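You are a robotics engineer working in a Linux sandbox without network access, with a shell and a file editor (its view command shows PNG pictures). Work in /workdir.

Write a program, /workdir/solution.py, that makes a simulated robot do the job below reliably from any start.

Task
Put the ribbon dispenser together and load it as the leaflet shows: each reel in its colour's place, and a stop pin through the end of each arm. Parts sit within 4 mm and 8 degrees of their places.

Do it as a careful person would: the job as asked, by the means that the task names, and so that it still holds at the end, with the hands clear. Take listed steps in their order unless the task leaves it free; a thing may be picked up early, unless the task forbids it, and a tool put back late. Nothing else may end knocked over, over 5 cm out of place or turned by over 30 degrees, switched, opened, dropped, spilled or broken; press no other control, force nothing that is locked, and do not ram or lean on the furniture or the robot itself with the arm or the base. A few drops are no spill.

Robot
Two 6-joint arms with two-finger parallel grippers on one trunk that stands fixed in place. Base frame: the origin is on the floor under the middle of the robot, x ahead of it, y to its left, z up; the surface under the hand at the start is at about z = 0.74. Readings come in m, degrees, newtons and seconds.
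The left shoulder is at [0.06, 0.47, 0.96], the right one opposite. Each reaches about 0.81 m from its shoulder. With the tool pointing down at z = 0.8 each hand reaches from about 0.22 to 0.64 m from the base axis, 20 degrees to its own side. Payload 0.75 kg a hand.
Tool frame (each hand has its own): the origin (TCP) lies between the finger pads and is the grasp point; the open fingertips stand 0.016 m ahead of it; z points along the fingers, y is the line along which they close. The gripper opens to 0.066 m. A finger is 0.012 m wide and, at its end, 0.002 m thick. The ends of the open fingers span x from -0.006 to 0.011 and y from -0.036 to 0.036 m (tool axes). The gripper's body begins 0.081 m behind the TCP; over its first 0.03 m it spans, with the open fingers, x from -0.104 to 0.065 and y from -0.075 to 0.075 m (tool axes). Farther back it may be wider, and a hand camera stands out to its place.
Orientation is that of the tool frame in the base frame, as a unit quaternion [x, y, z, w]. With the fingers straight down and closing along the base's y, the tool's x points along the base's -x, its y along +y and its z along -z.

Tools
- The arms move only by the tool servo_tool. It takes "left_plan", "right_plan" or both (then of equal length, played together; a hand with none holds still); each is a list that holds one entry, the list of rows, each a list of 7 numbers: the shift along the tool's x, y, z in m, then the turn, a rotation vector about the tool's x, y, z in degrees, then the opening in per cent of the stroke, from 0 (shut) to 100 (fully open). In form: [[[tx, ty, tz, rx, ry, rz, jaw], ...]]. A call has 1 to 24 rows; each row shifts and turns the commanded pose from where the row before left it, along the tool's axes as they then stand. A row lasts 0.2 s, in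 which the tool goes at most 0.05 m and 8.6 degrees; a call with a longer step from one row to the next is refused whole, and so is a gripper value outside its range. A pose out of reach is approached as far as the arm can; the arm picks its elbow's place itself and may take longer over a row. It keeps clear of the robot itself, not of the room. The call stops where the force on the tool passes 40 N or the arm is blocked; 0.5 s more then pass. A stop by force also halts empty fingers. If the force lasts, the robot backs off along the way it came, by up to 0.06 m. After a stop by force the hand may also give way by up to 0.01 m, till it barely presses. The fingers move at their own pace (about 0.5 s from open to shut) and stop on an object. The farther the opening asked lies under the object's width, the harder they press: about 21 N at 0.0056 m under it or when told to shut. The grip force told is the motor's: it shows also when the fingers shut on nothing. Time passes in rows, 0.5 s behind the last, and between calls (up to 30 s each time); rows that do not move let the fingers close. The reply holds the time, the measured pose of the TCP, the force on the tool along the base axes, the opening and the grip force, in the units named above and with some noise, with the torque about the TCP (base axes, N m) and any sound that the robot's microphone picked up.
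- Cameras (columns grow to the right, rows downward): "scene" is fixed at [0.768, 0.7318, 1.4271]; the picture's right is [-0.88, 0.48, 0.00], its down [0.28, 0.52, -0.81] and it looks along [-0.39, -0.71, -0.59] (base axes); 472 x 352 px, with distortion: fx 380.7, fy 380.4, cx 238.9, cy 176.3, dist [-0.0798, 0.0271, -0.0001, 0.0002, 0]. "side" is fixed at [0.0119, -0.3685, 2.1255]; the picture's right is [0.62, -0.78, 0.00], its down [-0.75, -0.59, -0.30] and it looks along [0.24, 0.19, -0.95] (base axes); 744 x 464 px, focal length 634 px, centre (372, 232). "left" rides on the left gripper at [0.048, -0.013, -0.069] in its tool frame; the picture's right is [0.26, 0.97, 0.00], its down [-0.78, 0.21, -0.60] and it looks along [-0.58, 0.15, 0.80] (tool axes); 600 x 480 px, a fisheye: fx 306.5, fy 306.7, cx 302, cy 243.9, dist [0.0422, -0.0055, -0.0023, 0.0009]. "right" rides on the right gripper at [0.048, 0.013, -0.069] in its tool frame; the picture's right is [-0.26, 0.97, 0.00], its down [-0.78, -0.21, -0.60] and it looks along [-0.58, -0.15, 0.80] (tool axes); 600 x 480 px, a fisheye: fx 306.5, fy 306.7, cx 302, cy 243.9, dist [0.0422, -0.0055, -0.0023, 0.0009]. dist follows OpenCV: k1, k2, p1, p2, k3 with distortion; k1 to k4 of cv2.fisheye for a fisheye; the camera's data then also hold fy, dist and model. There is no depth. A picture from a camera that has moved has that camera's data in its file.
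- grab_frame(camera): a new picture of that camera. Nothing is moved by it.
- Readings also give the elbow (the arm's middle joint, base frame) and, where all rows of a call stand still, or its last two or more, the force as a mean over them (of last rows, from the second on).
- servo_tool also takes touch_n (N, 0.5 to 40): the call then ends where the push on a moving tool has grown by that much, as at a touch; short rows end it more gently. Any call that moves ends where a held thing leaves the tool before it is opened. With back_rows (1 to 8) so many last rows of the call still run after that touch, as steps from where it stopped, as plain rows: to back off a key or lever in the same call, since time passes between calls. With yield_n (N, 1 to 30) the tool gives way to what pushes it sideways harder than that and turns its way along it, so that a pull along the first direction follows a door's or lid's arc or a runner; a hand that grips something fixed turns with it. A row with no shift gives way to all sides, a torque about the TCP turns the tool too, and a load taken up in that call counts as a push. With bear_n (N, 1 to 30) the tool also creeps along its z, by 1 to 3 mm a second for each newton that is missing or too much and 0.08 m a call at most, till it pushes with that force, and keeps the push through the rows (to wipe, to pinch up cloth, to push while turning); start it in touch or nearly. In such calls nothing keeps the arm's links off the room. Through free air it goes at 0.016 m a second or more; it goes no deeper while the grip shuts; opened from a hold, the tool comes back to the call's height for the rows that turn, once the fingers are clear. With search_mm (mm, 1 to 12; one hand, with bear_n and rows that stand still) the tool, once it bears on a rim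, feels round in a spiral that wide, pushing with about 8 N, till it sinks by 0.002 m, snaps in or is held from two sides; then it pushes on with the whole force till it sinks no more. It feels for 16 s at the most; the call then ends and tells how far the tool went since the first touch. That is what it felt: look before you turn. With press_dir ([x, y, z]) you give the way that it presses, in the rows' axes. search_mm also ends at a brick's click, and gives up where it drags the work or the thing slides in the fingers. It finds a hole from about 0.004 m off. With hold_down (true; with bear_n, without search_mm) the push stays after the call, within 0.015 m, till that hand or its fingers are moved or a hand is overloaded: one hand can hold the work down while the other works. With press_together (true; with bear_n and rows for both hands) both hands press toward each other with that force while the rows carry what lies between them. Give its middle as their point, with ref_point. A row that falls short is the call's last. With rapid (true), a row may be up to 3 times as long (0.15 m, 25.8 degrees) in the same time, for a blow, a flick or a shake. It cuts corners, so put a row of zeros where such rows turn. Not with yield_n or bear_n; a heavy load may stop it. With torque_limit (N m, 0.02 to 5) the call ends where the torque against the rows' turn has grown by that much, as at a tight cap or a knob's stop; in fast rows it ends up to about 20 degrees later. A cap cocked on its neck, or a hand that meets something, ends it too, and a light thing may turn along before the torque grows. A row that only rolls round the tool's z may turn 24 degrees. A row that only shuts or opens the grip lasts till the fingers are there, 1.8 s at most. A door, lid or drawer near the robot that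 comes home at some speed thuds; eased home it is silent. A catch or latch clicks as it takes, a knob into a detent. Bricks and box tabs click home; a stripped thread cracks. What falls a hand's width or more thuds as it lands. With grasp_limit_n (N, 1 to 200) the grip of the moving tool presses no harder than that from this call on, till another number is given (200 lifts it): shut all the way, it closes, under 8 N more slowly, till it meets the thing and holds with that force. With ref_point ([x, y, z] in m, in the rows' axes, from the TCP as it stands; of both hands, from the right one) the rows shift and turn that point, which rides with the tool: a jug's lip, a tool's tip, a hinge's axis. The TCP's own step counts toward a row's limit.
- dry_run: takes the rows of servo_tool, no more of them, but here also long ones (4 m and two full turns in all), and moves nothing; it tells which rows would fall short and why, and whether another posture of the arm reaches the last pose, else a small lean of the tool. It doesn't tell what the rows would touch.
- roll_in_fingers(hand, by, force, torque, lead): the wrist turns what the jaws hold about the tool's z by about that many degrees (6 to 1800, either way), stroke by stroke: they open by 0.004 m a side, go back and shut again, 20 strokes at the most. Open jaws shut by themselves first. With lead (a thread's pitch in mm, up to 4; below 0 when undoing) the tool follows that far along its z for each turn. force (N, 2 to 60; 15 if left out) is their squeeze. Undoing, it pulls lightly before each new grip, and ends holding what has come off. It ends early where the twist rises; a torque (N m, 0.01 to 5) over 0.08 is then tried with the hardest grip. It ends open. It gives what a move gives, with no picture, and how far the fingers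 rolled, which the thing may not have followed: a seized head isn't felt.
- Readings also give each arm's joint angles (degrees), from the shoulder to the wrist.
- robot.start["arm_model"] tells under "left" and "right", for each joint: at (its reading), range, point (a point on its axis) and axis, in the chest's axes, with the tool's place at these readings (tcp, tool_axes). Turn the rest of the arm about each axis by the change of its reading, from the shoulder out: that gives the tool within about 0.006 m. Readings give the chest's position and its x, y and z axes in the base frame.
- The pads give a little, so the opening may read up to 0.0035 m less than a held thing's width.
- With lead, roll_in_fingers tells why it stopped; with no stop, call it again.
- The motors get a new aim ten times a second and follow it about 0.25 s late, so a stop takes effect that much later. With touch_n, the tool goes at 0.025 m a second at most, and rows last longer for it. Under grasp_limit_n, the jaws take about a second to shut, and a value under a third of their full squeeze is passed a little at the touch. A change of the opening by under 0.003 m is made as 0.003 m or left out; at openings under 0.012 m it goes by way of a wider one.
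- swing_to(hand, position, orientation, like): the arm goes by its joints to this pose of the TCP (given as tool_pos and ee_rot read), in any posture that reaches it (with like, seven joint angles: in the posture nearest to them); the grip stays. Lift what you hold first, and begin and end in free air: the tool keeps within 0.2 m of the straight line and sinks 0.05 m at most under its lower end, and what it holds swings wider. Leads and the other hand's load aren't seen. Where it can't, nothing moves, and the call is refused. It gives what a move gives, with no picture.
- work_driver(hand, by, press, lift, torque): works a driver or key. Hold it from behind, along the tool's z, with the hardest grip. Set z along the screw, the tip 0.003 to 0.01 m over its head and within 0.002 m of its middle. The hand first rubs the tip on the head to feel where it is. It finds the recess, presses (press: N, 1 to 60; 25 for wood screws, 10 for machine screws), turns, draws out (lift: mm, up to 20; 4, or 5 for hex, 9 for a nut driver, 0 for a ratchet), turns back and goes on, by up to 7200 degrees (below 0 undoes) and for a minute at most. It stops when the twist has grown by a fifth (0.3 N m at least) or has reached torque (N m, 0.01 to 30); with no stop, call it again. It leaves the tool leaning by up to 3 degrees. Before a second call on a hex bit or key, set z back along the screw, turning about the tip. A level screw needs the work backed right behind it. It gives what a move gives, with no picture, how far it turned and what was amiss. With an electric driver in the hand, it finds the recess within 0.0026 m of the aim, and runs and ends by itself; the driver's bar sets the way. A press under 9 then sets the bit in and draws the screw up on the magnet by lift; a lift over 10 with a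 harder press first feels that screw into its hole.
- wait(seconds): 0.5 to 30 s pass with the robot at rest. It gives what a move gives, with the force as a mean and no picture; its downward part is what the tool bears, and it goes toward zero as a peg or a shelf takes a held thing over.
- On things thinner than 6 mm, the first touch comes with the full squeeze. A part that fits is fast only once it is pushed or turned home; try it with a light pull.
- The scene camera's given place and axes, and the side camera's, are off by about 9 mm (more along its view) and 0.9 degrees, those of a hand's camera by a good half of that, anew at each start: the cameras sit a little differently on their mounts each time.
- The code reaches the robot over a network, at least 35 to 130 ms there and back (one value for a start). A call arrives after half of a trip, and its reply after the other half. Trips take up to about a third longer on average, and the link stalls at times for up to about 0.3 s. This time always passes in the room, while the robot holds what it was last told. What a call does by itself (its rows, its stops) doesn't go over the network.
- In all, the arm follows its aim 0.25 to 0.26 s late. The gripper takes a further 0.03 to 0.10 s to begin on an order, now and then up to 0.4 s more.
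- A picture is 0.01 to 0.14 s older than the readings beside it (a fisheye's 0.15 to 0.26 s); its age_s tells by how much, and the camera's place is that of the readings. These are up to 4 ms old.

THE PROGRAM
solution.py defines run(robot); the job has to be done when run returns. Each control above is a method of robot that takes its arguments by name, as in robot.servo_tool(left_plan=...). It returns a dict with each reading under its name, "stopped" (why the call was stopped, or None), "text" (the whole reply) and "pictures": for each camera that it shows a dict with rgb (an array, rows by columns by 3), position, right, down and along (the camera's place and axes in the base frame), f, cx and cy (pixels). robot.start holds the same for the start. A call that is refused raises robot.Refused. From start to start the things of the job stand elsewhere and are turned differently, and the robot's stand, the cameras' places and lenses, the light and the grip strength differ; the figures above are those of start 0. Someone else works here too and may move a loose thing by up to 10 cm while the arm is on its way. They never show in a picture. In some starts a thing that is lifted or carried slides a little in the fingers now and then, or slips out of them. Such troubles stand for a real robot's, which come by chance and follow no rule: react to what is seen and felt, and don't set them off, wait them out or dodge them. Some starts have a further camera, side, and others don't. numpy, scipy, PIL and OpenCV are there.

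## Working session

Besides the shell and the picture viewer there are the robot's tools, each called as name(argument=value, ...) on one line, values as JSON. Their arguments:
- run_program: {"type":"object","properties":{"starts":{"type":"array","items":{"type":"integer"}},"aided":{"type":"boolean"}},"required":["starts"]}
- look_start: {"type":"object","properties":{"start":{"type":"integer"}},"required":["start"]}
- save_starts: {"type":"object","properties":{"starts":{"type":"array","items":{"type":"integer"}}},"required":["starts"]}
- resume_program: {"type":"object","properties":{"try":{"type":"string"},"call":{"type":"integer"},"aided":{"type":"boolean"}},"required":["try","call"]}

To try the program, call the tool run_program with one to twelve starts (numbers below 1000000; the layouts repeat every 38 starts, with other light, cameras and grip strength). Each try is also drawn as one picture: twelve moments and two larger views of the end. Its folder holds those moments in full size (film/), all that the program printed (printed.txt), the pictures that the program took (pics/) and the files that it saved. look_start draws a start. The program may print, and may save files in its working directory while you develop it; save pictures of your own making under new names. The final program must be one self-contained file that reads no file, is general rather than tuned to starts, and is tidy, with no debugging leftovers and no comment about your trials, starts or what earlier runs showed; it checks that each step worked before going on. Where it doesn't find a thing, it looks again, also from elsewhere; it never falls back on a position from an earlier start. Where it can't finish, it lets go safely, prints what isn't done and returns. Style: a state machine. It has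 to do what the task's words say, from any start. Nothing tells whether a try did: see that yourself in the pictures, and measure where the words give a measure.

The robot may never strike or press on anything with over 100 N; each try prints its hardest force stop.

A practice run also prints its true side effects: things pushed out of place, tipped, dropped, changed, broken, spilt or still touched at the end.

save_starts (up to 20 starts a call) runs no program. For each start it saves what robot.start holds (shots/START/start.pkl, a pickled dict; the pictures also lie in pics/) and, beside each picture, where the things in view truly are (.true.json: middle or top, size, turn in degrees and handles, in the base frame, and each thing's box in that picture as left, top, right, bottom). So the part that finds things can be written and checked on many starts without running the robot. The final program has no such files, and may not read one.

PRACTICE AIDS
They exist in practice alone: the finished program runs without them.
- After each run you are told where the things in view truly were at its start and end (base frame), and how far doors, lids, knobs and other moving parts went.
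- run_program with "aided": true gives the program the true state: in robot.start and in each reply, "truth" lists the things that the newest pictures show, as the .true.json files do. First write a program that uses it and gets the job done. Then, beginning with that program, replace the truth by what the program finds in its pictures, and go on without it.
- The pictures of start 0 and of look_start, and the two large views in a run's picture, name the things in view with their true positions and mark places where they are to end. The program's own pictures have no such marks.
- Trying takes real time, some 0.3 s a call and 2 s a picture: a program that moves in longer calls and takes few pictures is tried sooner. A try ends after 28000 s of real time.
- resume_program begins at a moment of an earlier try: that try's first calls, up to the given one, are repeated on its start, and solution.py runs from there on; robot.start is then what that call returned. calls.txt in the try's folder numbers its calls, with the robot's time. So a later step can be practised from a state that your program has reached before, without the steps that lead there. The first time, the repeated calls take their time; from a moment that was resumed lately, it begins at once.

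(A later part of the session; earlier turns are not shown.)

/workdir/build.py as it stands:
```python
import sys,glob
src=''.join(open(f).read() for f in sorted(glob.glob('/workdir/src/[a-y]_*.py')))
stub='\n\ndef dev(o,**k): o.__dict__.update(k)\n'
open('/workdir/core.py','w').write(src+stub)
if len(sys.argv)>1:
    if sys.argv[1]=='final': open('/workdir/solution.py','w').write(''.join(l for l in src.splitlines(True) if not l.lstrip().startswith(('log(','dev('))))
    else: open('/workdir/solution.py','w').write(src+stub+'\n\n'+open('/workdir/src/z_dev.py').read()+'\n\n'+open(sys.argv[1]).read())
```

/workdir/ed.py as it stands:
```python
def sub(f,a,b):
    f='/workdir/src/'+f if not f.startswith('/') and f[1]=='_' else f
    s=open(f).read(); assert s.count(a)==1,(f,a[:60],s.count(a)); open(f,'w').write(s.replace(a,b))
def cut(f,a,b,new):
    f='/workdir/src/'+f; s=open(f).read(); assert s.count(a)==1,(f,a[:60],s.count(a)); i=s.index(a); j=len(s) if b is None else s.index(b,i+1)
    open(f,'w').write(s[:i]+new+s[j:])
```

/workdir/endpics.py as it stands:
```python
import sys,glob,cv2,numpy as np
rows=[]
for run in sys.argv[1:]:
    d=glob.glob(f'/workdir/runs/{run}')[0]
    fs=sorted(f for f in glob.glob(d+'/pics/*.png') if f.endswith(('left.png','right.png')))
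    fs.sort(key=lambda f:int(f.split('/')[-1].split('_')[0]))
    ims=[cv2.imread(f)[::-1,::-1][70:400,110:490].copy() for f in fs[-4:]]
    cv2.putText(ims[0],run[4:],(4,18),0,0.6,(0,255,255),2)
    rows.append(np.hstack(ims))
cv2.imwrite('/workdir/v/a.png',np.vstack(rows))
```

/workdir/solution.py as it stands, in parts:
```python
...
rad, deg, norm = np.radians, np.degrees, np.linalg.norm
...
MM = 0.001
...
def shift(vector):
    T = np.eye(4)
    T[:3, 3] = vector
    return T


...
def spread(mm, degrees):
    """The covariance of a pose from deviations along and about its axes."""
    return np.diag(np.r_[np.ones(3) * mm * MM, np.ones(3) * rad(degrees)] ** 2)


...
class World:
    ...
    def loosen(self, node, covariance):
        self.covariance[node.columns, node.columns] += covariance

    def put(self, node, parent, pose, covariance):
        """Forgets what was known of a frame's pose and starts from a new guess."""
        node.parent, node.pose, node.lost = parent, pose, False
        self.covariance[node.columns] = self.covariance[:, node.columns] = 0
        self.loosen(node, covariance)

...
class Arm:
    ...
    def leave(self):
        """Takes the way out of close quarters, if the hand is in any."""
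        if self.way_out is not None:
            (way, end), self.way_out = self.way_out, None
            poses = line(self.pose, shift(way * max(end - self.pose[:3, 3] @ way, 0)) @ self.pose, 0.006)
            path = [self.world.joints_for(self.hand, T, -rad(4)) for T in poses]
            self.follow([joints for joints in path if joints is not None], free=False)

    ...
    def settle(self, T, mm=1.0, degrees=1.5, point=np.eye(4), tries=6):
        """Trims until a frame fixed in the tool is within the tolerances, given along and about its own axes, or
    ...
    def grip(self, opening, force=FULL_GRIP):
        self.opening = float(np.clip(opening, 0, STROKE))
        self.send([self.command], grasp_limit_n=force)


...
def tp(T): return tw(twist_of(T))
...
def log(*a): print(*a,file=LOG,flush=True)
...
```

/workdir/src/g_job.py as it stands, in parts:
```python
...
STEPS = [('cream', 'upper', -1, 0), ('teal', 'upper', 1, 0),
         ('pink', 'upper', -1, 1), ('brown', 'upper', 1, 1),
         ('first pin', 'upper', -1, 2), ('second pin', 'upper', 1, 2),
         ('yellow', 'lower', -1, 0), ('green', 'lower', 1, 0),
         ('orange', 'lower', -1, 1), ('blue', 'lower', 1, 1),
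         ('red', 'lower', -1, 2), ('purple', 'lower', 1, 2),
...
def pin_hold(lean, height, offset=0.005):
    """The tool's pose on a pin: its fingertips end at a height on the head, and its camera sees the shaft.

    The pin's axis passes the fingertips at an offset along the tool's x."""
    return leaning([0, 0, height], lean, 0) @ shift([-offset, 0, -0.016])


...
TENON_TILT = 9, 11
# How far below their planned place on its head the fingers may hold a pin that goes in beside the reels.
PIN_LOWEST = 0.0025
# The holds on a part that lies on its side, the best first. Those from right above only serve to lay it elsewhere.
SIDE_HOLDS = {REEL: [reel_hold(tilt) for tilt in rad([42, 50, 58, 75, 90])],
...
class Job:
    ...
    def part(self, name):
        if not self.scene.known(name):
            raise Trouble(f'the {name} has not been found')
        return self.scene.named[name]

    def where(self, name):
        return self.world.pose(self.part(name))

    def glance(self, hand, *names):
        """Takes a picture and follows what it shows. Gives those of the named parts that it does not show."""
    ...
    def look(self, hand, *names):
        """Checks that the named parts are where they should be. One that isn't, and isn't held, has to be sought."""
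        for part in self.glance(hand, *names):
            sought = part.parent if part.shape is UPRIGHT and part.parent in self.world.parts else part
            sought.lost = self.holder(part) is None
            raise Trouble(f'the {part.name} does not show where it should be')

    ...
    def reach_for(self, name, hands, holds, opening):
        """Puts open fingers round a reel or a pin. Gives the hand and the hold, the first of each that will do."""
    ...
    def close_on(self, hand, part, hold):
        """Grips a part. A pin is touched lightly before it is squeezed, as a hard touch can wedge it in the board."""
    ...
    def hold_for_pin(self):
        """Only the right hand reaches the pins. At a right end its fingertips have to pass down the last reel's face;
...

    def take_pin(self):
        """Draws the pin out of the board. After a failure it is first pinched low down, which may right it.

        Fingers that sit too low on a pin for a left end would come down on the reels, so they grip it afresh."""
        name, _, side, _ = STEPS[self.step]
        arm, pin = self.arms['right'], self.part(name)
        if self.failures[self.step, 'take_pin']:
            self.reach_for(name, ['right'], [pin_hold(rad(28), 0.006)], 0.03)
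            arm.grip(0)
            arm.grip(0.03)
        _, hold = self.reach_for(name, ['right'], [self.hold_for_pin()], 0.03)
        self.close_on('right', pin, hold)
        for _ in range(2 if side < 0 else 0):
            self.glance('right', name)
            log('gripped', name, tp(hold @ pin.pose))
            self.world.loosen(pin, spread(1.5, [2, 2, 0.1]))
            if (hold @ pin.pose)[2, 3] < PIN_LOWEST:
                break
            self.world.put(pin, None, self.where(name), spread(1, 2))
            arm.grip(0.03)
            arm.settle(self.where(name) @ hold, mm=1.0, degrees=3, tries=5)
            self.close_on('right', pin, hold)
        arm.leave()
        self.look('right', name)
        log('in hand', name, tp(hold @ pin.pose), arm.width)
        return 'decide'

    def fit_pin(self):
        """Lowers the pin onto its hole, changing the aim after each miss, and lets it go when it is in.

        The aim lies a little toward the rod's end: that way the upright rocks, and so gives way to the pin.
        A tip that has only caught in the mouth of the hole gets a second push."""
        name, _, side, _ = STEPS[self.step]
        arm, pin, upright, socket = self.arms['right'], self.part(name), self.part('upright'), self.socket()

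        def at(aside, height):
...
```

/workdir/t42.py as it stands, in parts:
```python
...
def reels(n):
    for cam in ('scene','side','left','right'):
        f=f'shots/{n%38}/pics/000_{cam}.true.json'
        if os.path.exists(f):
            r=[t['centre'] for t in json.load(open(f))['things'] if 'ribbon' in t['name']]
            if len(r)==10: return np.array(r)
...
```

resume_program(try="079_start2036", call=257)

```text
start 2036: the program ran to its end; ended at 504 s after 66 calls; force stops 0; side effects: none; picture: runs/083_start2036/film.png
truly, at the start (base frame, m): dispenser foot middle [0.459, 0.007, 0.754], turned -84.0 degrees; dispenser upright middle [0.624, 0.313, 0.806], turned 52.0 degrees; ribbon reel middle [0.405, 0.453, 0.77], turned -91.0 degrees; ribbon reel middle [0.305, -0.351, 0.77], turned -93.0 degrees; ribbon reel middle [0.352, 0.377, 0.77], turned 134.0 degrees; ribbon reel middle [0.389, -0.355, 0.77], turned -93.0 degrees; ribbon reel middle [0.317, 0.283, 0.77], turned -91.0 degrees; ribbon reel middle [0.315, -0.179, 0.77], turned -93.0 degrees; ribbon reel middle [0.321, 0.455, 0.77], turned -91.0 degrees; ribbon reel middle [0.401, 0.281, 0.771], turned -91.0 degrees; ribbon reel middle [0.389, -0.26, 0.77], turned 46.0 degrees; ribbon reel middle [0.398, -0.184, 0.77], turned -93.0 degrees; stop pin middle [0.537, -0.203, 0.761], turned -93.0 degrees; stop pin middle [0.534, -0.253, 0.761], turned -93.0 degrees; stop pin middle [0.531, -0.302, 0.761], turned -93.0 degrees; stop pin middle [0.528, -0.352, 0.761], turned -93.0 degrees
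truly, at the end (base frame, m): dispenser foot middle [0.364, 0.0, 0.754], turned -92.0 degrees; dispenser upright middle [0.364, 0.0, 0.814], turned -92.0 degrees; ribbon reel middle [0.405, 0.453, 0.77], turned -91.0 degrees; ribbon reel middle [0.305, -0.351, 0.77], turned -93.0 degrees; ribbon reel middle [0.351, 0.377, 0.77], turned 134.0 degrees; ribbon reel middle [0.389, -0.355, 0.77], turned -93.0 degrees; ribbon reel middle [0.317, 0.283, 0.77], turned -91.0 degrees; ribbon reel middle [0.315, -0.179, 0.77], turned -93.0 degrees; ribbon reel middle [0.415, 0.019, 0.855], turned 178.0 degrees; ribbon reel middle [0.416, 0.044, 0.855], turned 178.0 degrees; ribbon reel middle [0.414, -0.024, 0.855], turned -2.0 degrees; ribbon reel middle [0.413, -0.049, 0.855], turned -2.0 degrees; stop pin middle [0.537, -0.203, 0.761], turned -93.0 degrees; stop pin middle [0.534, -0.253, 0.761], turned -93.0 degrees; stop pin middle [0.416, 0.066, 0.864], turned -63.0 degrees; stop pin middle [0.528, -0.352, 0.761], turned -93.0 degrees
undone: ['second pin', 'yellow', 'green', 'orange', 'blue', 'red', 'purple', 'third pin', 'fourth pin']
```

resume_program(try="079_start2037", call=268)

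```text
start 2037: the program ran to its end; ended at 544 s after 84 calls; force stops 0; side effects: none; picture: runs/084_start2037/film.png
truly, at the start (base frame, m): dispenser foot middle [0.447, 0.054, 0.754], turned 79.0 degrees; dispenser upright middle [0.501, 0.354, 0.81], turned -89.0 degrees; ribbon reel middle [0.389, 0.438, 0.77], turned -89.0 degrees; ribbon reel middle [0.293, -0.361, 0.77], turned -90.0 degrees; ribbon reel middle [0.349, 0.362, 0.77], turned 89.0 degrees; ribbon reel middle [0.377, -0.361, 0.771], turned -90.0 degrees; ribbon reel middle [0.309, 0.264, 0.77], turned -89.0 degrees; ribbon reel middle [0.292, -0.189, 0.77], turned -90.0 degrees; ribbon reel middle [0.305, 0.436, 0.77], turned -89.0 degrees; ribbon reel middle [0.393, 0.266, 0.77], turned -89.0 degrees; ribbon reel middle [0.334, -0.281, 0.77], turned 178.0 degrees; ribbon reel middle [0.376, -0.189, 0.77], turned -90.0 degrees; stop pin middle [0.515, -0.2, 0.761], turned -90.0 degrees; stop pin middle [0.515, -0.25, 0.761], turned -90.0 degrees; stop pin middle [0.515, -0.3, 0.761], turned -90.0 degrees; stop pin middle [0.516, -0.35, 0.761], turned -90.0 degrees
truly, at the end (base frame, m): dispenser foot middle [0.35, 0.006, 0.754], turned 93.0 degrees; dispenser upright middle [0.35, 0.006, 0.814], turned -87.0 degrees; ribbon reel middle [0.389, 0.438, 0.77], turned -89.0 degrees; ribbon reel middle [0.292, -0.362, 0.77], turned -90.0 degrees; ribbon reel middle [0.349, 0.362, 0.77], turned 89.0 degrees; ribbon reel middle [0.376, -0.362, 0.77], turned -90.0 degrees; ribbon reel middle [0.309, 0.264, 0.77], turned -89.0 degrees; ribbon reel middle [0.292, -0.19, 0.77], turned -90.0 degrees; ribbon reel middle [0.399, 0.03, 0.855], turned -177.0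 degrees; ribbon reel middle [0.398, 0.055, 0.855], turned -177.0 degrees; ribbon reel middle [0.401, -0.013, 0.855], turned -177.0 degrees; ribbon reel middle [0.402, -0.038, 0.855], turned 3.0 degrees; stop pin middle [0.397, 0.076, 0.864], turned -67.0 degrees; stop pin middle [0.515, -0.25, 0.761], turned -90.0 degrees; stop pin middle [0.515, -0.3, 0.761], turned -90.0 degrees; stop pin middle [0.515, -0.35, 0.761], turned -90.0 degrees
undone: ['second pin', 'yellow', 'green', 'orange', 'blue', 'red', 'purple', 'third pin', 'fourth pin']
```

```bash
cd /workdir && for r in 082_start3006 083_start2036 084_start2037; do echo == $r; grep -h "gripped\|in hand\|tried\|sunk\|TROUBLE" runs/$r/log.txt; done; sed -n 5,26p runs/082_start3006/log.txt | cut -c1-150
```

```text
== 082_start3006
gripped first pin [-0.56 -0.23  4.6   0.04 -1.49 -0.  ]
gripped first pin [ 0.03 -0.13 -0.61  0.63 -1.73 -0.  ]
in hand first pin [ 0.09 -0.08 -0.57  0.89 -2.23  0.  ] 0.0111
tried [-0.02 -0.34 -4.17]
sunk [ 0.53  0.13 -5.58] [-0.2  -0.04] 0.15
== 083_start2036
gripped first pin [-0.55 -0.33  2.75  0.54  1.04 -0.  ]
gripped first pin [-1.23 -0.12 -0.19  1.63  0.05  0.  ]
in hand first pin [-1.21 -0.17 -0.12  1.36 -0.42 -0.01] 0.0112
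tried [ 0.15  0.44 -4.25]
sunk [ 0.05  0.27 -7.07] [ 0.09 -0.17] 0.24
== 084_start2037
gripped first pin [-1.88  0.03  4.04  1.07 -1.37  0.  ]
gripped first pin [-0.57 -0.32 -0.18 -0.02  0.18 -0.  ]
in hand first pin [ 0.06 -0.25 -0.35  0.05 -1.39  0.  ] 0.0108
tried [-0.27  0.05 -8.03]
sunk [-0.22  0.34 -7.85] [0.21 0.3 ] 0.12
   [273] 460.1 servo r n=3  p=[0.5863, -0.3047, 0.8018] F=[1.8, -0.6, 1.6] w=0.03  
   [274] 461.8 servo r n=5  p=[0.5877, -0.3033, 0.7829] F=[-4.4, -0.2, 2.3] w=0.03  
   [275] 462.8 servo r n=2  p=[0.5871, -0.3039, 0.7812] F=[-5.1, -0.8, 2.0] w=0.03  
    trim [ 1.17 -0.06  0.66 -0.07  0.06  0.26] -> [-0.47 -0.19 -0.25  0.03 -0.33  0.04]
   [276] 463.8 servo r n=2  p=[0.5867, -0.3032, 0.7785] F=[-4.2, -1.3, 1.7] w=0.03  
    trim [ 1.75 -0.    2.44  0.    0.    0.  ] -> [ 0.68 -0.91  0.19 -0.85 -1.1   0.36]
   [277] 464.9 servo r n=2  p=[0.5863, -0.3034, 0.778] F=[-5.8, -1.2, 1.3] w=0.03  
    trim [ 0.68 -0.91  0.19 -0.85 -1.1   0.36] -> [ 0.04 -1.1  -0.05 -0.79 -1.18  0.27]
   [278] 465.9 servo r n=2  p=[0.5874, -0.3036, 0.7781] F=[-5.7, -1.6, 1.7] w=0.03  
    trim [ 0.04 -1.1  -0.05 -0.79 -1.18  0.27] -> [ 0.51 -0.16 -0.2  -1.05 -1.1  -0.07]
   [279] 468.4 servo r n=1 {'grasp_limit_n': 5} p=[0.5876, -0.3033, 0.7781] F=[-2.7, -1.0, 1.6] w=0.0117  
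   [280] 469.9 servo r n=1 {'grasp_limit_n': 200} p=[0.5877, -0.3032, 0.7781] F=[-4.4, -0.7, 2.5] w=0.0111  
gripped first pin [-0.56 -0.23  4.6   0.04 -1.49 -0.  ]
  view 282 r first pin:0.73/16/6 first pin:0.69/16/4 second pin:0.84/19/4
   [283] 473.1 servo r n=1 {'grasp_limit_n': 200} p=[0.5874, -0.3031, 0.778] F=[-0.4, 0.9, -0.8] w=0.03  
   [284] 474.1 servo r n=2  p=[0.5884, -0.3038, 0.7829] F=[4.6, -0.1, -4.0] w=0.03  
    trim [-1.8  -0.55 -4.37  0.15 -1.5   0.01] -> [ 1.21  0.65 -0.33 -0.18 -1.5   0.26]
   [285] 475.2 servo r n=2  p=[0.5867, -0.3045, 0.782] F=[2.4, 0.2, -3.7] w=0.03  
    trim [ 1.21  0.65 -0.33 -0.18 -1.5   0.26] -> [-0.48 -0.28 -0.19 -0.08 -2.14  0.1 ]
   [286] 477.2 servo r n=1 {'grasp_limit_n': 5} p=[0.587, -0.3042, 0.7831] F=[2.0, 0.5, -0.2] w=0.0117  
   [287] 478.0 servo r n=1 {'grasp_limit_n': 200} p=[0.5873, -0.3035, 0.7838] F=[4.0, 0.3, 0.2] w=0.0111  
gripped first pin [ 0.03 -0.13 -0.61  0.63 -1.73 -0.  ]
```

```bash
cd /workdir && cat > e_tmp.py <<'EOF'
from ed import *
cut('g_job.py','    def take_pin(self):','    def fit_pin(self):','''    def take_pin(self):
        """Draws the pin out of the board. After a failure it is first pinched low down, which may right it."""
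        name, _, side, _ = STEPS[self.step]
        arm = self.arms['right']
        if self.failures[self.step, 'take_pin']:
            self.reach_for(name, ['right'], [pin_hold(rad(28), 0.006)], 0.03)
            arm.grip(0)
            arm.grip(0.03)
        _, hold = self.reach_for(name, ['right'], [self.hold_for_pin()], 0.03)
        self.close_on('right', self.part(name), hold)
        if side < 0:
            self.mend_hold(name, hold)
        arm.leave()
        self.look('right', name)
        log('in hand', name, tp(hold @ self.part(name).pose), arm.width)
        return 'decide'

    def mend_hold(self, name, hold):
        """Grips a pin afresh where it is, if the fingers are so low on it that they would come down on the reels."""
        arm, pin = self.arms['right'], self.part(name)
        for _ in range(2):
            self.glance('right', name)
            log('gripped', name, tp(hold @ pin.pose))
            self.world.loosen(pin, spread(1.5, [2, 2, 0.1]))
            if (hold @ pin.pose)[2, 3] < 0.0025:
                return
            self.world.put(pin, None, self.where(name), spread(1, 2))
            arm.grip(0.03)
            arm.settle(self.where(name) @ shift(-MM * Z) @ hold, mm=1.0, degrees=3, tries=5)
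            self.close_on('right', pin, hold)

''')
sub('g_job.py','# How far below their planned place on its head the fingers may hold a pin that goes in beside the reels.\nPIN_LOWEST = 0.0025\n','')
EOF
python3 e_tmp.py && python3 build.py final && python3 -c "import solution" && awk 'length>120' solution.py; grep -n "log(\|tp(\|dev(\|PIN_LOWEST" solution.py; diff /tmp/final_080.py solution.py; cp solution.py /tmp/final_085.py; rm -rf /tmp/src_085; cp -r src /tmp/src_085
```

```text
898:        shades = np.log(chart.rgb / whites.get(view.hand, 255)).transpose(2, 0, 1)
928:        red, green, blue = np.log((cv2.blur(view.rgb, (3, 3)) + 1.0) / white).transpose(2, 0, 1)
2335c2335,2336
<         name, arm = STEPS[self.step][0], self.arms['right']
---
>         name, _, side, _ = STEPS[self.step]
>         arm = self.arms['right']
2341a2343,2344
>         if side < 0:
>             self.mend_hold(name, hold)
2344a2348,2360
> 
>     def mend_hold(self, name, hold):
>         """Grips a pin afresh where it is, if the fingers are so low on it that they would come down on the reels."""
>         arm, pin = self.arms['right'], self.part(name)
>         for _ in range(2):
>             self.glance('right', name)
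>             self.world.loosen(pin, spread(1.5, [2, 2, 0.1]))
>             if (hold @ pin.pose)[2, 3] < 0.0025:
>                 return
>             self.world.put(pin, None, self.where(name), spread(1, 2))
>             arm.grip(0.03)
>             arm.settle(self.where(name) @ shift(-MM * Z) @ hold, mm=1.0, degrees=3, tries=5)
>             self.close_on('right', pin, hold)
```

run_program(starts=[3012,3013,3014,3015,3016,3017,3018,3019,3020,3021,3022,3023])

```text
start 3012: the program ran to its end; ended at 1167 s after 716 calls; force stops 0; side effects: none; picture: runs/085_start3012/film.png
truly, at the start (base frame, m): dispenser foot middle [0.496, -0.036, 0.754], turned -97.0 degrees; dispenser upright middle [0.671, 0.246, 0.806], turned -152.0 degrees; ribbon reel middle [0.461, 0.367, 0.77], turned -92.0 degrees; ribbon reel middle [0.362, -0.427, 0.77], turned -88.0 degrees; ribbon reel middle [0.377, 0.268, 0.77], turned 81.0 degrees; ribbon reel middle [0.446, -0.424, 0.77], turned -88.0 degrees; ribbon reel middle [0.371, 0.199, 0.77], turned -92.0 degrees; ribbon reel middle [0.355, -0.255, 0.77], turned -88.0 degrees; ribbon reel middle [0.377, 0.37, 0.77], turned -92.0 degrees; ribbon reel middle [0.455, 0.195, 0.771], turned -92.0 degrees; ribbon reel middle [0.358, -0.341, 0.77], turned -88.0 degrees; ribbon reel middle [0.439, -0.252, 0.77], turned -88.0 degrees; stop pin middle [0.578, -0.258, 0.761], turned -88.0 degrees; stop pin middle [0.58, -0.308, 0.761], turned -88.0 degrees; stop pin middle [0.582, -0.358, 0.761], turned -88.0 degrees; stop pin middle [0.584, -0.407, 0.761], turned -88.0 degrees
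truly, at the end (base frame, m): dispenser foot middle [0.415, -0.017, 0.754], turned -92.0 degrees; dispenser upright middle [0.415, -0.017, 0.814], turned -93.0 degrees; ribbon reel middle [0.366, 0.007, 0.81], turned 177.0 degrees; ribbon reel middle [0.367, 0.032, 0.81], turned -2.0 degrees; ribbon reel middle [0.368, 0.057, 0.81], turned -3.0 degrees; ribbon reel middle [0.364, -0.036, 0.81], turned -2.0 degrees; ribbon reel middle [0.363, -0.061, 0.81], turned 178.0 degrees; ribbon reel middle [0.362, -0.087, 0.81], turned -3.0 degrees; ribbon reel middle [0.466, 0.002, 0.855], turned 177.0 degrees; ribbon reel middle [0.467, 0.027, 0.855], turned -3.0 degrees; ribbon reel middle [0.464, -0.041, 0.855], turned -2.0 degrees; ribbon reel middle [0.463, -0.066, 0.855], turned -3.0 degrees; stop pin middle [0.361, -0.108, 0.819], turned 0.0 degrees; stop pin middle [0.462, -0.087, 0.864], turned 8.0 degrees; stop pin middle [0.468, 0.049, 0.864], turned 31.0 degrees; stop pin middle [0.37, 0.079, 0.819], turned 26.0 degrees
In the state take_reel: the pink does not show where it should be.
The dispenser is built and loaded.

start 3013: the program ran to its end; ended at 1310 s after 848 calls; force stops 0; side effects: none; picture: runs/085_start3013/film.png
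truly, at the start (base frame, m): dispenser foot middle [0.468, 0.046, 0.754], turned -8.0 degrees; dispenser upright middle [0.498, 0.348, 0.81], turned -89.0 degrees; ribbon reel middle [0.387, 0.432, 0.77], turned -89.0 degrees; ribbon reel middle [0.307, -0.371, 0.77], turned -90.0 degrees; ribbon reel middle [0.263, 0.34, 0.767], turned -51.0 degrees; ribbon reel middle [0.391, -0.371, 0.77], turned -90.0 degrees; ribbon reel middle [0.305, 0.259, 0.77], turned -89.0 degrees; ribbon reel middle [0.307, -0.199, 0.77], turned -90.0 degrees; ribbon reel middle [0.303, 0.431, 0.77], turned -89.0 degrees; ribbon reel middle [0.389, 0.26, 0.77], turned -89.0 degrees; ribbon reel middle [0.419, -0.286, 0.77], turned 101.0 degrees; ribbon reel middle [0.391, -0.199, 0.77], turned -90.0 degrees; stop pin middle [0.53, -0.21, 0.761], turned -90.0 degrees; stop pin middle [0.53, -0.26, 0.761], turned -90.0 degrees; stop pin middle [0.53, -0.31, 0.761], turned -90.0 degrees; stop pin middle [0.53, -0.36, 0.761], turned -90.0 degrees
truly, at the end (base frame, m): dispenser foot middle [0.354, 0.0, 0.754], turned -88.0 degrees; dispenser upright middle [0.354, 0.0, 0.814], turned -88.0 degrees; ribbon reel middle [0.303, 0.02, 0.81], turned -178.0 degrees; ribbon reel middle [0.302, 0.045, 0.81], turned 2.0 degrees; ribbon reel middle [0.301, 0.07, 0.81], turned -178.0 degrees; ribbon reel middle [0.305, -0.023, 0.81], turned 2.0 degrees; ribbon reel middle [0.306, -0.048, 0.81], turned -178.0 degrees; ribbon reel middle [0.307, -0.074, 0.81], turned 2.0 degrees; ribbon reel middle [0.403, 0.024, 0.855], turned -178.0 degrees; ribbon reel middle [0.402, 0.049, 0.855], turned -178.0 degrees; ribbon reel middle [0.405, -0.019, 0.855], turned -178.0 degrees; ribbon reel middle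 [0.406, -0.044, 0.855], turned 2.0 degrees; stop pin middle [0.301, 0.091, 0.819], turned 12.0 degrees; stop pin middle [0.307, -0.095, 0.819], turned 13.0 degrees; stop pin middle [0.402, 0.07, 0.864], turned -58.0 degrees; reel board middle [0.422, 0.347, 0.749], turned -89.0 degrees
The dispenser is built and loaded.

start 3014: the program ran to its end; ended at 1055 s after 668 calls; force stops 0; side effects: none; picture: runs/085_start3014/film.png
truly, at the start (base frame, m): dispenser foot middle [0.508, -0.1, 0.754], turned -59.0 degrees; dispenser upright middle [0.542, 0.247, 0.81], turned -89.0 degrees; ribbon reel middle [0.43, 0.331, 0.77], turned -89.0 degrees; ribbon reel middle [0.348, -0.462, 0.77], turned -92.0 degrees; ribbon reel middle [0.322, 0.256, 0.77], turned 105.0 degrees; ribbon reel middle [0.432, -0.466, 0.771], turned -92.0 degrees; ribbon reel middle [0.35, 0.157, 0.77], turned -89.0 degrees; ribbon reel middle [0.356, -0.291, 0.77], turned -92.0 degrees; ribbon reel middle [0.346, 0.329, 0.77], turned -89.0 degrees; ribbon reel middle [0.434, 0.159, 0.77], turned -89.0 degrees; ribbon reel middle [0.38, -0.378, 0.77], turned 109.0 degrees; ribbon reel middle [0.44, -0.294, 0.77], turned -92.0 degrees; stop pin middle [0.578, -0.311, 0.761], turned -92.0 degrees; stop pin middle [0.576, -0.361, 0.761], turned -92.0 degrees; stop pin middle [0.574, -0.411, 0.761], turned -92.0 degrees; stop pin middle [0.572, -0.461, 0.761], turned -92.0 degrees
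truly, at the end (base frame, m): dispenser foot middle [0.403, -0.016, 0.754], turned -86.0 degrees; dispenser upright middle [0.403, -0.016, 0.814], turned -86.0 degrees; ribbon reel middle [0.352, 0.002, 0.81], turned -176.0 degrees; ribbon reel middle [0.351, 0.028, 0.81], turned -176.0 degrees; ribbon reel middle [0.349, 0.053, 0.81], turned 4.0 degrees; ribbon reel middle [0.355, -0.041, 0.81], turned 4.0 degrees; ribbon reel middle [0.357, -0.066, 0.81], turned -176.0 degrees; ribbon reel middle [0.358, -0.091, 0.81], turned 4.0 degrees; ribbon reel middle [0.452, 0.009, 0.855], turned -176.0 degrees; ribbon reel middle [0.45, 0.033, 0.855], turned -176.0 degrees; ribbon reel middle [0.455, -0.034, 0.855], turned -176.0 degrees; ribbon reel middle [0.456, -0.059, 0.855], turned 4.0 degrees; stop pin middle [0.449, 0.054, 0.864], turned -57.0 degrees; stop pin middle [0.359, -0.112, 0.819], turned 21.0 degrees; stop pin middle [0.348, 0.074, 0.819], turned -49.0 degrees; stop pin middle [0.457, -0.08, 0.864], turned -40.0 degrees
The dispenser is built and loaded.

start 3015: the program ran to its end; ended at 1196 s after 727 calls; force stops 0; side effects: none; picture: runs/085_start3015/film.png
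truly, at the start (base frame, m): dispenser foot middle [0.471, 0.068, 0.754], turned -69.0 degrees; dispenser upright middle [0.496, 0.372, 0.81], turned -91.0 degrees; ribbon reel middle [0.387, 0.46, 0.77], turned -91.0 degrees; ribbon reel middle [0.323, -0.396, 0.77], turned -82.0 degrees; ribbon reel middle [0.302, 0.375, 0.77], turned -91.0 degrees; ribbon reel middle [0.406, -0.385, 0.771], turned -82.0 degrees; ribbon reel middle [0.3, 0.289, 0.77], turned -91.0 degrees; ribbon reel middle [0.299, -0.226, 0.77], turned -82.0 degrees; ribbon reel middle [0.303, 0.461, 0.77], turned -91.0 degrees; ribbon reel middle [0.384, 0.288, 0.77], turned -91.0 degrees; ribbon reel middle [0.46, -0.302, 0.77], turned -94.0 degrees; ribbon reel middle [0.383, -0.214, 0.77], turned -82.0 degrees; stop pin middle [0.522, -0.206, 0.761], turned -82.0 degrees; stop pin middle [0.529, -0.256, 0.761], turned -82.0 degrees; stop pin middle [0.536, -0.305, 0.761], turned -82.0 degrees; stop pin middle [0.542, -0.355, 0.761], turned -82.0 degrees
truly, at the end (base frame, m): dispenser foot middle [0.352, 0.004, 0.754], turned -89.0 degrees; dispenser upright middle [0.352, 0.004, 0.814], turned -89.0 degrees; ribbon reel middle [0.302, 0.024, 0.81], turned -179.0 degrees; ribbon reel middle [0.302, 0.049, 0.81], turned 1.0 degrees; ribbon reel middle [0.302, 0.075, 0.81], turned -179.0 degrees; ribbon reel middle [0.303, -0.019, 0.81], turned 1.0 degrees; ribbon reel middle [0.303, -0.044, 0.81], turned 1.0 degrees; ribbon reel middle [0.303, -0.069, 0.81], turned 1.0 degrees; ribbon reel middle [0.402, 0.026, 0.855], turned -179.0 degrees; ribbon reel middle [0.402, 0.051, 0.855], turned -179.0 degrees; ribbon reel middle [0.403, -0.018, 0.855], turned -179.0 degrees; ribbon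 reel middle [0.403, -0.043, 0.855], turned 1.0 degrees; stop pin middle [0.304, -0.091, 0.819], turned 1.0 degrees; stop pin middle [0.301, 0.096, 0.819], turned -51.0 degrees; stop pin middle [0.403, -0.064, 0.864], turned 20.0 degrees; stop pin middle [0.401, 0.072, 0.864], turned -37.0 degrees
In the state take_reel: the brown does not show where it should be.
The dispenser is built and loaded.

start 3016: the program ran to its end; ended at 1088 s after 683 calls; force stops 0; side effects: none; picture: runs/085_start3016/film.png
truly, at the start (base frame, m): dispenser foot middle [0.482, 0.059, 0.754], turned -162.0 degrees; dispenser upright middle [0.507, 0.321, 0.81], turned -91.0 degrees; ribbon reel middle [0.398, 0.409, 0.77], turned -91.0 degrees; ribbon reel middle [0.316, -0.434, 0.77], turned -86.0 degrees; ribbon reel middle [0.346, 0.326, 0.77], turned -101.0 degrees; ribbon reel middle [0.4, -0.428, 0.77], turned -86.0 degrees; ribbon reel middle [0.311, 0.239, 0.77], turned -91.0 degrees; ribbon reel middle [0.304, -0.262, 0.77], turned -86.0 degrees; ribbon reel middle [0.314, 0.411, 0.77], turned -91.0 degrees; ribbon reel middle [0.395, 0.237, 0.77], turned -91.0 degrees; ribbon reel middle [0.45, -0.339, 0.77], turned 40.0 degrees; ribbon reel middle [0.387, -0.256, 0.77], turned -86.0 degrees; stop pin middle [0.527, -0.257, 0.761], turned -86.0 degrees; stop pin middle [0.53, -0.307, 0.761], turned -86.0 degrees; stop pin middle [0.534, -0.357, 0.761], turned -86.0 degrees; stop pin middle [0.537, -0.407, 0.761], turned -86.0 degrees
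truly, at the end (base frame, m): dispenser foot middle [0.348, -0.001, 0.754], turned -92.0 degrees; dispenser upright middle [0.348, -0.002, 0.814], turned -92.0 degrees; ribbon reel middle [0.299, 0.022, 0.81], turned 178.0 degrees; ribbon reel middle [0.3, 0.047, 0.81], turned -2.0 degrees; ribbon reel middle [0.301, 0.072, 0.81], turned 178.0 degrees; ribbon reel middle [0.298, -0.022, 0.81], turned -2.0 degrees; ribbon reel middle [0.297, -0.047, 0.81], turned 179.0 degrees; ribbon reel middle [0.296, -0.072, 0.81], turned -1.0 degrees; ribbon reel middle [0.399, 0.018, 0.855], turned 178.0 degrees; ribbon reel middle [0.4, 0.043, 0.855], turned 178.0 degrees; ribbon reel middle [0.397, -0.025, 0.855], turned 178.0 degrees; ribbon reel middle [0.397, -0.05, 0.855], turned -2.0 degrees; stop pin middle [0.396, -0.071, 0.864], turned -58.0 degrees; stop pin middle [0.295, -0.093, 0.819], turned -59.0 degrees; stop pin middle [0.301, 0.093, 0.819], turned -59.0 degrees; stop pin middle [0.401, 0.064, 0.864], turned -48.0 degrees
In the state take_reel: the teal does not show where it should be.
The dispenser is built and loaded.

start 3017: the program ran to its end; ended at 1173 s after 758 calls; force stops 0; side effects: none; picture: runs/085_start3017/film.png
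truly, at the start (base frame, m): dispenser foot middle [0.447, -0.042, 0.754], turned 134.0 degrees; dispenser upright middle [0.608, 0.298, 0.806], turned 70.0 degrees; ribbon reel middle [0.391, 0.371, 0.77], turned -90.0 degrees; ribbon reel middle [0.294, -0.408, 0.77], turned -92.0 degrees; ribbon reel middle [0.297, 0.285, 0.77], turned 147.0 degrees; ribbon reel middle [0.378, -0.411, 0.77], turned -92.0 degrees; ribbon reel middle [0.307, 0.199, 0.77], turned -90.0 degrees; ribbon reel middle [0.3, -0.236, 0.77], turned -92.0 degrees; ribbon reel middle [0.307, 0.371, 0.77], turned -90.0 degrees; ribbon reel middle [0.391, 0.199, 0.77], turned -90.0 degrees; ribbon reel middle [0.297, -0.322, 0.77], turned -92.0 degrees; ribbon reel middle [0.384, -0.239, 0.77], turned -92.0 degrees; stop pin middle [0.523, -0.255, 0.761], turned -92.0 degrees; stop pin middle [0.521, -0.305, 0.761], turned -92.0 degrees; stop pin middle [0.519, -0.355, 0.761], turned -92.0 degrees; stop pin middle [0.517, -0.405, 0.761], turned -92.0 degrees
truly, at the end (base frame, m): dispenser foot middle [0.352, 0.003, 0.754], turned 87.0 degrees; dispenser upright middle [0.352, 0.003, 0.814], turned -93.0 degrees; ribbon reel middle [0.303, 0.027, 0.81], turned 177.0 degrees; ribbon reel middle [0.305, 0.052, 0.81], turned -3.0 degrees; ribbon reel middle [0.306, 0.077, 0.81], turned 177.0 degrees; ribbon reel middle [0.301, -0.016, 0.81], turned -3.0 degrees; ribbon reel middle [0.3, -0.041, 0.81], turned 178.0 degrees; ribbon reel middle [0.299, -0.066, 0.81], turned -2.0 degrees; ribbon reel middle [0.403, 0.022, 0.855], turned 177.0 degrees; ribbon reel middle [0.404, 0.047, 0.855], turned 177.0 degrees; ribbon reel middle [0.401, -0.021, 0.855], turned -2.0 degrees; ribbon reel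 middle [0.4, -0.046, 0.855], turned -2.0 degrees; stop pin middle [0.298, -0.088, 0.819], turned 6.0 degrees; stop pin middle [0.405, 0.068, 0.864], turned 27.0 degrees; stop pin middle [0.306, 0.099, 0.819], turned 39.0 degrees; reel and pin board middle [0.414, -0.327, 0.749], turned -92.0 degrees
The dispenser is built and loaded.

start 3018: the program ran to its end; ended at 1143 s after 719 calls; force stops 0; side effects: none; picture: runs/085_start3018/film.png
truly, at the start (base frame, m): dispenser foot middle [0.484, 0.075, 0.754], turned -180.0 degrees; dispenser upright middle [0.589, 0.272, 0.806], turned -11.0 degrees; ribbon reel middle [0.405, 0.432, 0.77], turned -97.0 degrees; ribbon reel middle [0.311, -0.358, 0.77], turned -92.0 degrees; ribbon reel middle [0.31, 0.358, 0.77], turned -97.0 degrees; ribbon reel middle [0.395, -0.361, 0.771], turned -92.0 degrees; ribbon reel middle [0.299, 0.272, 0.77], turned -97.0 degrees; ribbon reel middle [0.317, -0.187, 0.77], turned -92.0 degrees; ribbon reel middle [0.321, 0.443, 0.77], turned -97.0 degrees; ribbon reel middle [0.383, 0.262, 0.77], turned -97.0 degrees; ribbon reel middle [0.362, -0.276, 0.77], turned 0.0 degrees; ribbon reel middle [0.401, -0.189, 0.77], turned -92.0 degrees; stop pin middle [0.54, -0.205, 0.761], turned -92.0 degrees; stop pin middle [0.538, -0.255, 0.761], turned -92.0 degrees; stop pin middle [0.536, -0.305, 0.761], turned -92.0 degrees; stop pin middle [0.535, -0.355, 0.761], turned -92.0 degrees
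truly, at the end (base frame, m): dispenser foot middle [0.348, -0.002, 0.754], turned -91.0 degrees; dispenser upright middle [0.348, -0.002, 0.814], turned -91.0 degrees; ribbon reel middle [0.298, 0.021, 0.81], turned 179.0 degrees; ribbon reel middle [0.299, 0.046, 0.81], turned -1.0 degrees; ribbon reel middle [0.299, 0.071, 0.81], turned 179.0 degrees; ribbon reel middle [0.297, -0.022, 0.81], turned -1.0 degrees; ribbon reel middle [0.297, -0.047, 0.81], turned 179.0 degrees; ribbon reel middle [0.296, -0.073, 0.81], turned -1.0 degrees; ribbon reel middle [0.398, 0.02, 0.855], turned 179.0 degrees; ribbon reel middle [0.398, 0.045, 0.855], turned 179.0 degrees; ribbon reel middle [0.397, -0.025, 0.855], turned -1.0 degrees; ribbon reel middle [0.397, -0.05, 0.855], turned -1.0 degrees; stop pin middle [0.399, 0.065, 0.864], turned -5.0 degrees; stop pin middle [0.299, 0.093, 0.819], turned 19.0 degrees; reel board middle [0.427, 0.343, 0.749], turned -97.0 degrees; reel and pin board middle [0.431, -0.277, 0.749], turned -92.0 degrees
In the state thread_reel: the yellow does not show where it should be.
In the state thread_reel: the orange does not show where it should be.
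The dispenser is built and loaded.

start 3019: the program ran to its end; ended at 1208 s after 770 calls; force stops 0; side effects: none; picture: runs/085_start3019/film.png
truly, at the start (base frame, m): dispenser foot middle [0.459, 0.014, 0.754], turned -166.0 degrees; dispenser upright middle [0.594, 0.261, 0.806], turned 172.0 degrees; ribbon reel middle [0.382, 0.424, 0.77], turned -89.0 degrees; ribbon reel middle [0.296, -0.362, 0.77], turned -90.0 degrees; ribbon reel middle [0.3, 0.336, 0.77], turned -89.0 degrees; ribbon reel middle [0.38, -0.362, 0.771], turned -90.0 degrees; ribbon reel middle [0.302, 0.25, 0.77], turned -89.0 degrees; ribbon reel middle [0.296, -0.19, 0.77], turned -90.0 degrees; ribbon reel middle [0.298, 0.422, 0.77], turned -89.0 degrees; ribbon reel middle [0.386, 0.252, 0.77], turned -89.0 degrees; ribbon reel middle [0.319, -0.274, 0.77], turned 50.0 degrees; ribbon reel middle [0.38, -0.19, 0.77], turned -90.0 degrees; stop pin middle [0.519, -0.202, 0.761], turned -90.0 degrees; stop pin middle [0.519, -0.252, 0.761], turned -90.0 degrees; stop pin middle [0.519, -0.302, 0.761], turned -90.0 degrees; stop pin middle [0.519, -0.352, 0.761], turned -90.0 degrees
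truly, at the end (base frame, m): dispenser foot middle [0.342, 0.001, 0.754], turned -89.0 degrees; dispenser upright middle [0.342, 0.001, 0.814], turned -89.0 degrees; ribbon reel middle [0.292, 0.021, 0.81], turned -179.0 degrees; ribbon reel middle [0.291, 0.046, 0.81], turned 1.0 degrees; ribbon reel middle [0.291, 0.072, 0.81], turned -179.0 degrees; ribbon reel middle [0.292, -0.022, 0.81], turned 1.0 degrees; ribbon reel middle [0.293, -0.047, 0.81], turned 2.0 degrees; ribbon reel middle [0.293, -0.072, 0.81], turned 2.0 degrees; ribbon reel middle [0.391, 0.024, 0.855], turned -179.0 degrees; ribbon reel middle [0.391, 0.049, 0.855], turned -179.0 degrees; ribbon reel middle [0.392, -0.02, 0.855], turned -179.0 degrees; ribbon reel middle [0.393, -0.045, 0.855], turned 1.0 degrees; stop pin middle [0.294, -0.094, 0.819], turned -3.0 degrees; stop pin middle [0.29, 0.093, 0.819], turned 10.0 degrees; stop pin middle [0.391, 0.069, 0.864], turned 24.0 degrees; stop pin middle [0.393, -0.066, 0.864], turned -49.0 degrees
In the state take_reel: the blue does not show where it should be.
The dispenser is built and loaded.

start 3020: the program ran to its end; ended at 1200 s after 761 calls; force stops 0; side effects: none; picture: runs/085_start3020/film.png
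truly, at the start (base frame, m): dispenser foot middle [0.444, 0.004, 0.754], turned 179.0 degrees; dispenser upright middle [0.499, 0.347, 0.81], turned -86.0 degrees; ribbon reel middle [0.383, 0.425, 0.77], turned -86.0 degrees; ribbon reel middle [0.299, -0.362, 0.77], turned -92.0 degrees; ribbon reel middle [0.292, 0.33, 0.77], turned 30.0 degrees; ribbon reel middle [0.383, -0.365, 0.77], turned -92.0 degrees; ribbon reel middle [0.312, 0.247, 0.77], turned -86.0 degrees; ribbon reel middle [0.306, -0.19, 0.77], turned -92.0 degrees; ribbon reel middle [0.299, 0.418, 0.77], turned -86.0 degrees; ribbon reel middle [0.396, 0.253, 0.77], turned -86.0 degrees; ribbon reel middle [0.46, -0.298, 0.77], turned 72.0 degrees; ribbon reel middle [0.39, -0.194, 0.77], turned -92.0 degrees; stop pin middle [0.528, -0.21, 0.761], turned -92.0 degrees; stop pin middle [0.526, -0.26, 0.761], turned -92.0 degrees; stop pin middle [0.525, -0.31, 0.761], turned -92.0 degrees; stop pin middle [0.523, -0.36, 0.761], turned -92.0 degrees
truly, at the end (base frame, m): dispenser foot middle [0.355, 0.007, 0.754], turned 93.0 degrees; dispenser upright middle [0.355, 0.007, 0.814], turned -87.0 degrees; ribbon reel middle [0.305, 0.026, 0.81], turned -177.0 degrees; ribbon reel middle [0.303, 0.051, 0.81], turned 3.0 degrees; ribbon reel middle [0.302, 0.076, 0.81], turned 3.0 degrees; ribbon reel middle [0.306, -0.017, 0.81], turned 3.0 degrees; ribbon reel middle [0.308, -0.043, 0.81], turned -177.0 degrees; ribbon reel middle [0.309, -0.068, 0.81], turned 3.0 degrees; ribbon reel middle [0.405, 0.03, 0.855], turned -177.0 degrees; ribbon reel middle [0.403, 0.056, 0.855], turned -177.0 degrees; ribbon reel middle [0.407, -0.013, 0.855], turned 3.0 degrees; ribbon reel middle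 [0.407, -0.038, 0.855], turned 3.0 degrees; stop pin middle [0.402, 0.076, 0.864], turned -71.0 degrees; stop pin middle [0.409, -0.059, 0.864], turned -60.0 degrees; stop pin middle [0.301, 0.097, 0.819], turned -69.0 degrees; stop pin middle [0.31, -0.089, 0.819], turned 31.0 degrees
In the state take_upright: the upright has slid in the fingers.
The dispenser is built and loaded.

start 3021: the program ran to its end; ended at 1127 s after 681 calls; force stops 0; side effects: none; picture: runs/085_start3021/film.png
truly, at the start (base frame, m): dispenser foot middle [0.445, -0.008, 0.754], turned -171.0 degrees; dispenser upright middle [0.63, 0.278, 0.806], turned 106.0 degrees; ribbon reel middle [0.415, 0.376, 0.77], turned -91.0 degrees; ribbon reel middle [0.298, -0.401, 0.77], turned -92.0 degrees; ribbon reel middle [0.298, 0.279, 0.77], turned -14.0 degrees; ribbon reel middle [0.382, -0.404, 0.77], turned -92.0 degrees; ribbon reel middle [0.327, 0.206, 0.77], turned -91.0 degrees; ribbon reel middle [0.305, -0.229, 0.77], turned -92.0 degrees; ribbon reel middle [0.331, 0.378, 0.77], turned -91.0 degrees; ribbon reel middle [0.411, 0.204, 0.77], turned -91.0 degrees; ribbon reel middle [0.301, -0.315, 0.77], turned -92.0 degrees; ribbon reel middle [0.389, -0.232, 0.77], turned -92.0 degrees; stop pin middle [0.527, -0.249, 0.761], turned -92.0 degrees; stop pin middle [0.525, -0.299, 0.761], turned -92.0 degrees; stop pin middle [0.523, -0.349, 0.761], turned -92.0 degrees; stop pin middle [0.521, -0.398, 0.761], turned -92.0 degrees
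truly, at the end (base frame, m): dispenser foot middle [0.359, -0.001, 0.754], turned -94.0 degrees; dispenser upright middle [0.359, -0.001, 0.814], turned -94.0 degrees; ribbon reel middle [0.311, 0.024, 0.81], turned 176.0 degrees; ribbon reel middle [0.313, 0.049, 0.81], turned -4.0 degrees; ribbon reel middle [0.314, 0.074, 0.81], turned -4.0 degrees; ribbon reel middle [0.308, -0.019, 0.81], turned -4.0 degrees; ribbon reel middle [0.306, -0.044, 0.81], turned 176.0 degrees; ribbon reel middle [0.305, -0.07, 0.81], turned -3.0 degrees; ribbon reel middle [0.411, 0.017, 0.855], turned 176.0 degrees; ribbon reel middle [0.412, 0.042, 0.855], turned 176.0 degrees; ribbon reel middle [0.408, -0.026, 0.855], turned -4.0 degrees; ribbon reel middle [0.406, -0.051, 0.855], turned -3.0 degrees; stop pin middle [0.303, -0.091, 0.819], turned -66.0 degrees; stop pin middle [0.405, -0.072, 0.864], turned -66.0 degrees; stop pin middle [0.315, 0.095, 0.819], turned -67.0 degrees; stop pin middle [0.414, 0.063, 0.864], turned -65.0 degrees
The dispenser is built and loaded.

start 3022: the program ran to its end; ended at 1325 s after 886 calls; force stops 0; side effects: none; picture: runs/085_start3022/film.png
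truly, at the start (base frame, m): dispenser foot middle [0.628, 0.1, 0.754], turned -3.0 degrees; dispenser upright middle [0.591, 0.366, 0.81], turned -83.0 degrees; ribbon reel middle [0.471, 0.439, 0.77], turned -83.0 degrees; ribbon reel middle [0.407, -0.371, 0.77], turned -90.0 degrees; ribbon reel middle [0.377, 0.327, 0.77], turned 106.0 degrees; ribbon reel middle [0.491, -0.371, 0.77], turned -90.0 degrees; ribbon reel middle [0.408, 0.258, 0.77], turned -83.0 degrees; ribbon reel middle [0.407, -0.199, 0.77], turned -90.0 degrees; ribbon reel middle [0.388, 0.429, 0.77], turned -83.0 degrees; ribbon reel middle [0.491, 0.268, 0.77], turned -83.0 degrees; ribbon reel middle [0.407, -0.285, 0.77], turned -90.0 degrees; ribbon reel middle [0.491, -0.199, 0.77], turned -90.0 degrees; stop pin middle [0.63, -0.21, 0.761], turned -90.0 degrees; stop pin middle [0.63, -0.26, 0.761], turned -90.0 degrees; stop pin middle [0.63, -0.31, 0.761], turned -90.0 degrees; stop pin middle [0.63, -0.36, 0.761], turned -90.0 degrees
truly, at the end (base frame, m): dispenser foot middle [0.45, -0.021, 0.754], turned 88.0 degrees; dispenser upright middle [0.45, -0.021, 0.814], turned -92.0 degrees; ribbon reel middle [0.401, 0.002, 0.81], turned 178.0 degrees; ribbon reel middle [0.401, 0.027, 0.81], turned -2.0 degrees; ribbon reel middle [0.402, 0.052, 0.81], turned -2.0 degrees; ribbon reel middle [0.399, -0.041, 0.81], turned -2.0 degrees; ribbon reel middle [0.399, -0.066, 0.81], turned 179.0 degrees; ribbon reel middle [0.398, -0.091, 0.81], turned -1.0 degrees; ribbon reel middle [0.501, -0.001, 0.855], turned 178.0 degrees; ribbon reel middle [0.501, 0.024, 0.855], turned 178.0 degrees; ribbon reel middle [0.5, -0.044, 0.855], turned -2.0 degrees; ribbon reel middle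 [0.499, -0.069, 0.855], turned -2.0 degrees; stop pin middle [0.502, 0.045, 0.864], turned 3.0 degrees; stop pin middle [0.403, 0.074, 0.819], turned -25.0 degrees; reel board middle [0.515, 0.357, 0.749], turned -83.0 degrees; reel and pin board middle [0.524, -0.286, 0.749], turned -90.0 degrees
The dispenser is built and loaded.

start 3023: the program ran to its end; ended at 1105 s after 654 calls; force stops 0; side effects: none; picture: runs/085_start3023/film.png
truly, at the start (base frame, m): dispenser foot middle [0.455, -0.104, 0.754], turned -83.0 degrees; dispenser upright middle [0.485, 0.247, 0.81], turned -89.0 degrees; ribbon reel middle [0.373, 0.331, 0.77], turned -89.0 degrees; ribbon reel middle [0.296, -0.455, 0.77], turned -93.0 degrees; ribbon reel middle [0.337, 0.242, 0.77], turned -126.0 degrees; ribbon reel middle [0.38, -0.459, 0.77], turned -93.0 degrees; ribbon reel middle [0.292, 0.157, 0.77], turned -89.0 degrees; ribbon reel middle [0.304, -0.283, 0.77], turned -93.0 degrees; ribbon reel middle [0.289, 0.329, 0.77], turned -89.0 degrees; ribbon reel middle [0.376, 0.159, 0.77], turned -89.0 degrees; ribbon reel middle [0.3, -0.369, 0.77], turned -93.0 degrees; ribbon reel middle [0.388, -0.287, 0.77], turned -93.0 degrees; stop pin middle [0.527, -0.305, 0.761], turned -93.0 degrees; stop pin middle [0.524, -0.355, 0.761], turned -93.0 degrees; stop pin middle [0.522, -0.405, 0.761], turned -93.0 degrees; stop pin middle [0.519, -0.455, 0.761], turned -93.0 degrees
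truly, at the end (base frame, m): dispenser foot middle [0.353, -0.016, 0.754], turned -88.0 degrees; dispenser upright middle [0.353, -0.016, 0.814], turned -88.0 degrees; ribbon reel middle [0.302, 0.004, 0.81], turned -178.0 degrees; ribbon reel middle [0.301, 0.029, 0.81], turned 2.0 degrees; ribbon reel middle [0.3, 0.054, 0.81], turned -178.0 degrees; ribbon reel middle [0.304, -0.039, 0.81], turned 2.0 degrees; ribbon reel middle [0.304, -0.064, 0.81], turned 2.0 degrees; ribbon reel middle [0.305, -0.089, 0.81], turned 2.0 degrees; ribbon reel middle [0.402, 0.008, 0.855], turned -178.0 degrees; ribbon reel middle [0.401, 0.033, 0.855], turned -178.0 degrees; ribbon reel middle [0.404, -0.035, 0.855], turned 2.0 degrees; ribbon reel middle [0.404, -0.061, 0.855], turned 2.0 degrees; stop pin middle [0.405, -0.081, 0.864], turned 19.0 degrees; stop pin middle [0.306, -0.111, 0.819], turned 30.0 degrees; stop pin middle [0.4, 0.054, 0.864], turned -50.0 degrees; stop pin middle [0.299, 0.075, 0.819], turned 45.0 degrees
The dispenser is built and loaded.
```

```bash
cd /workdir && python3 endpics.py 085_start3013 085_start3017 085_start3018 085_start3022
```

```text
(no output)
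```

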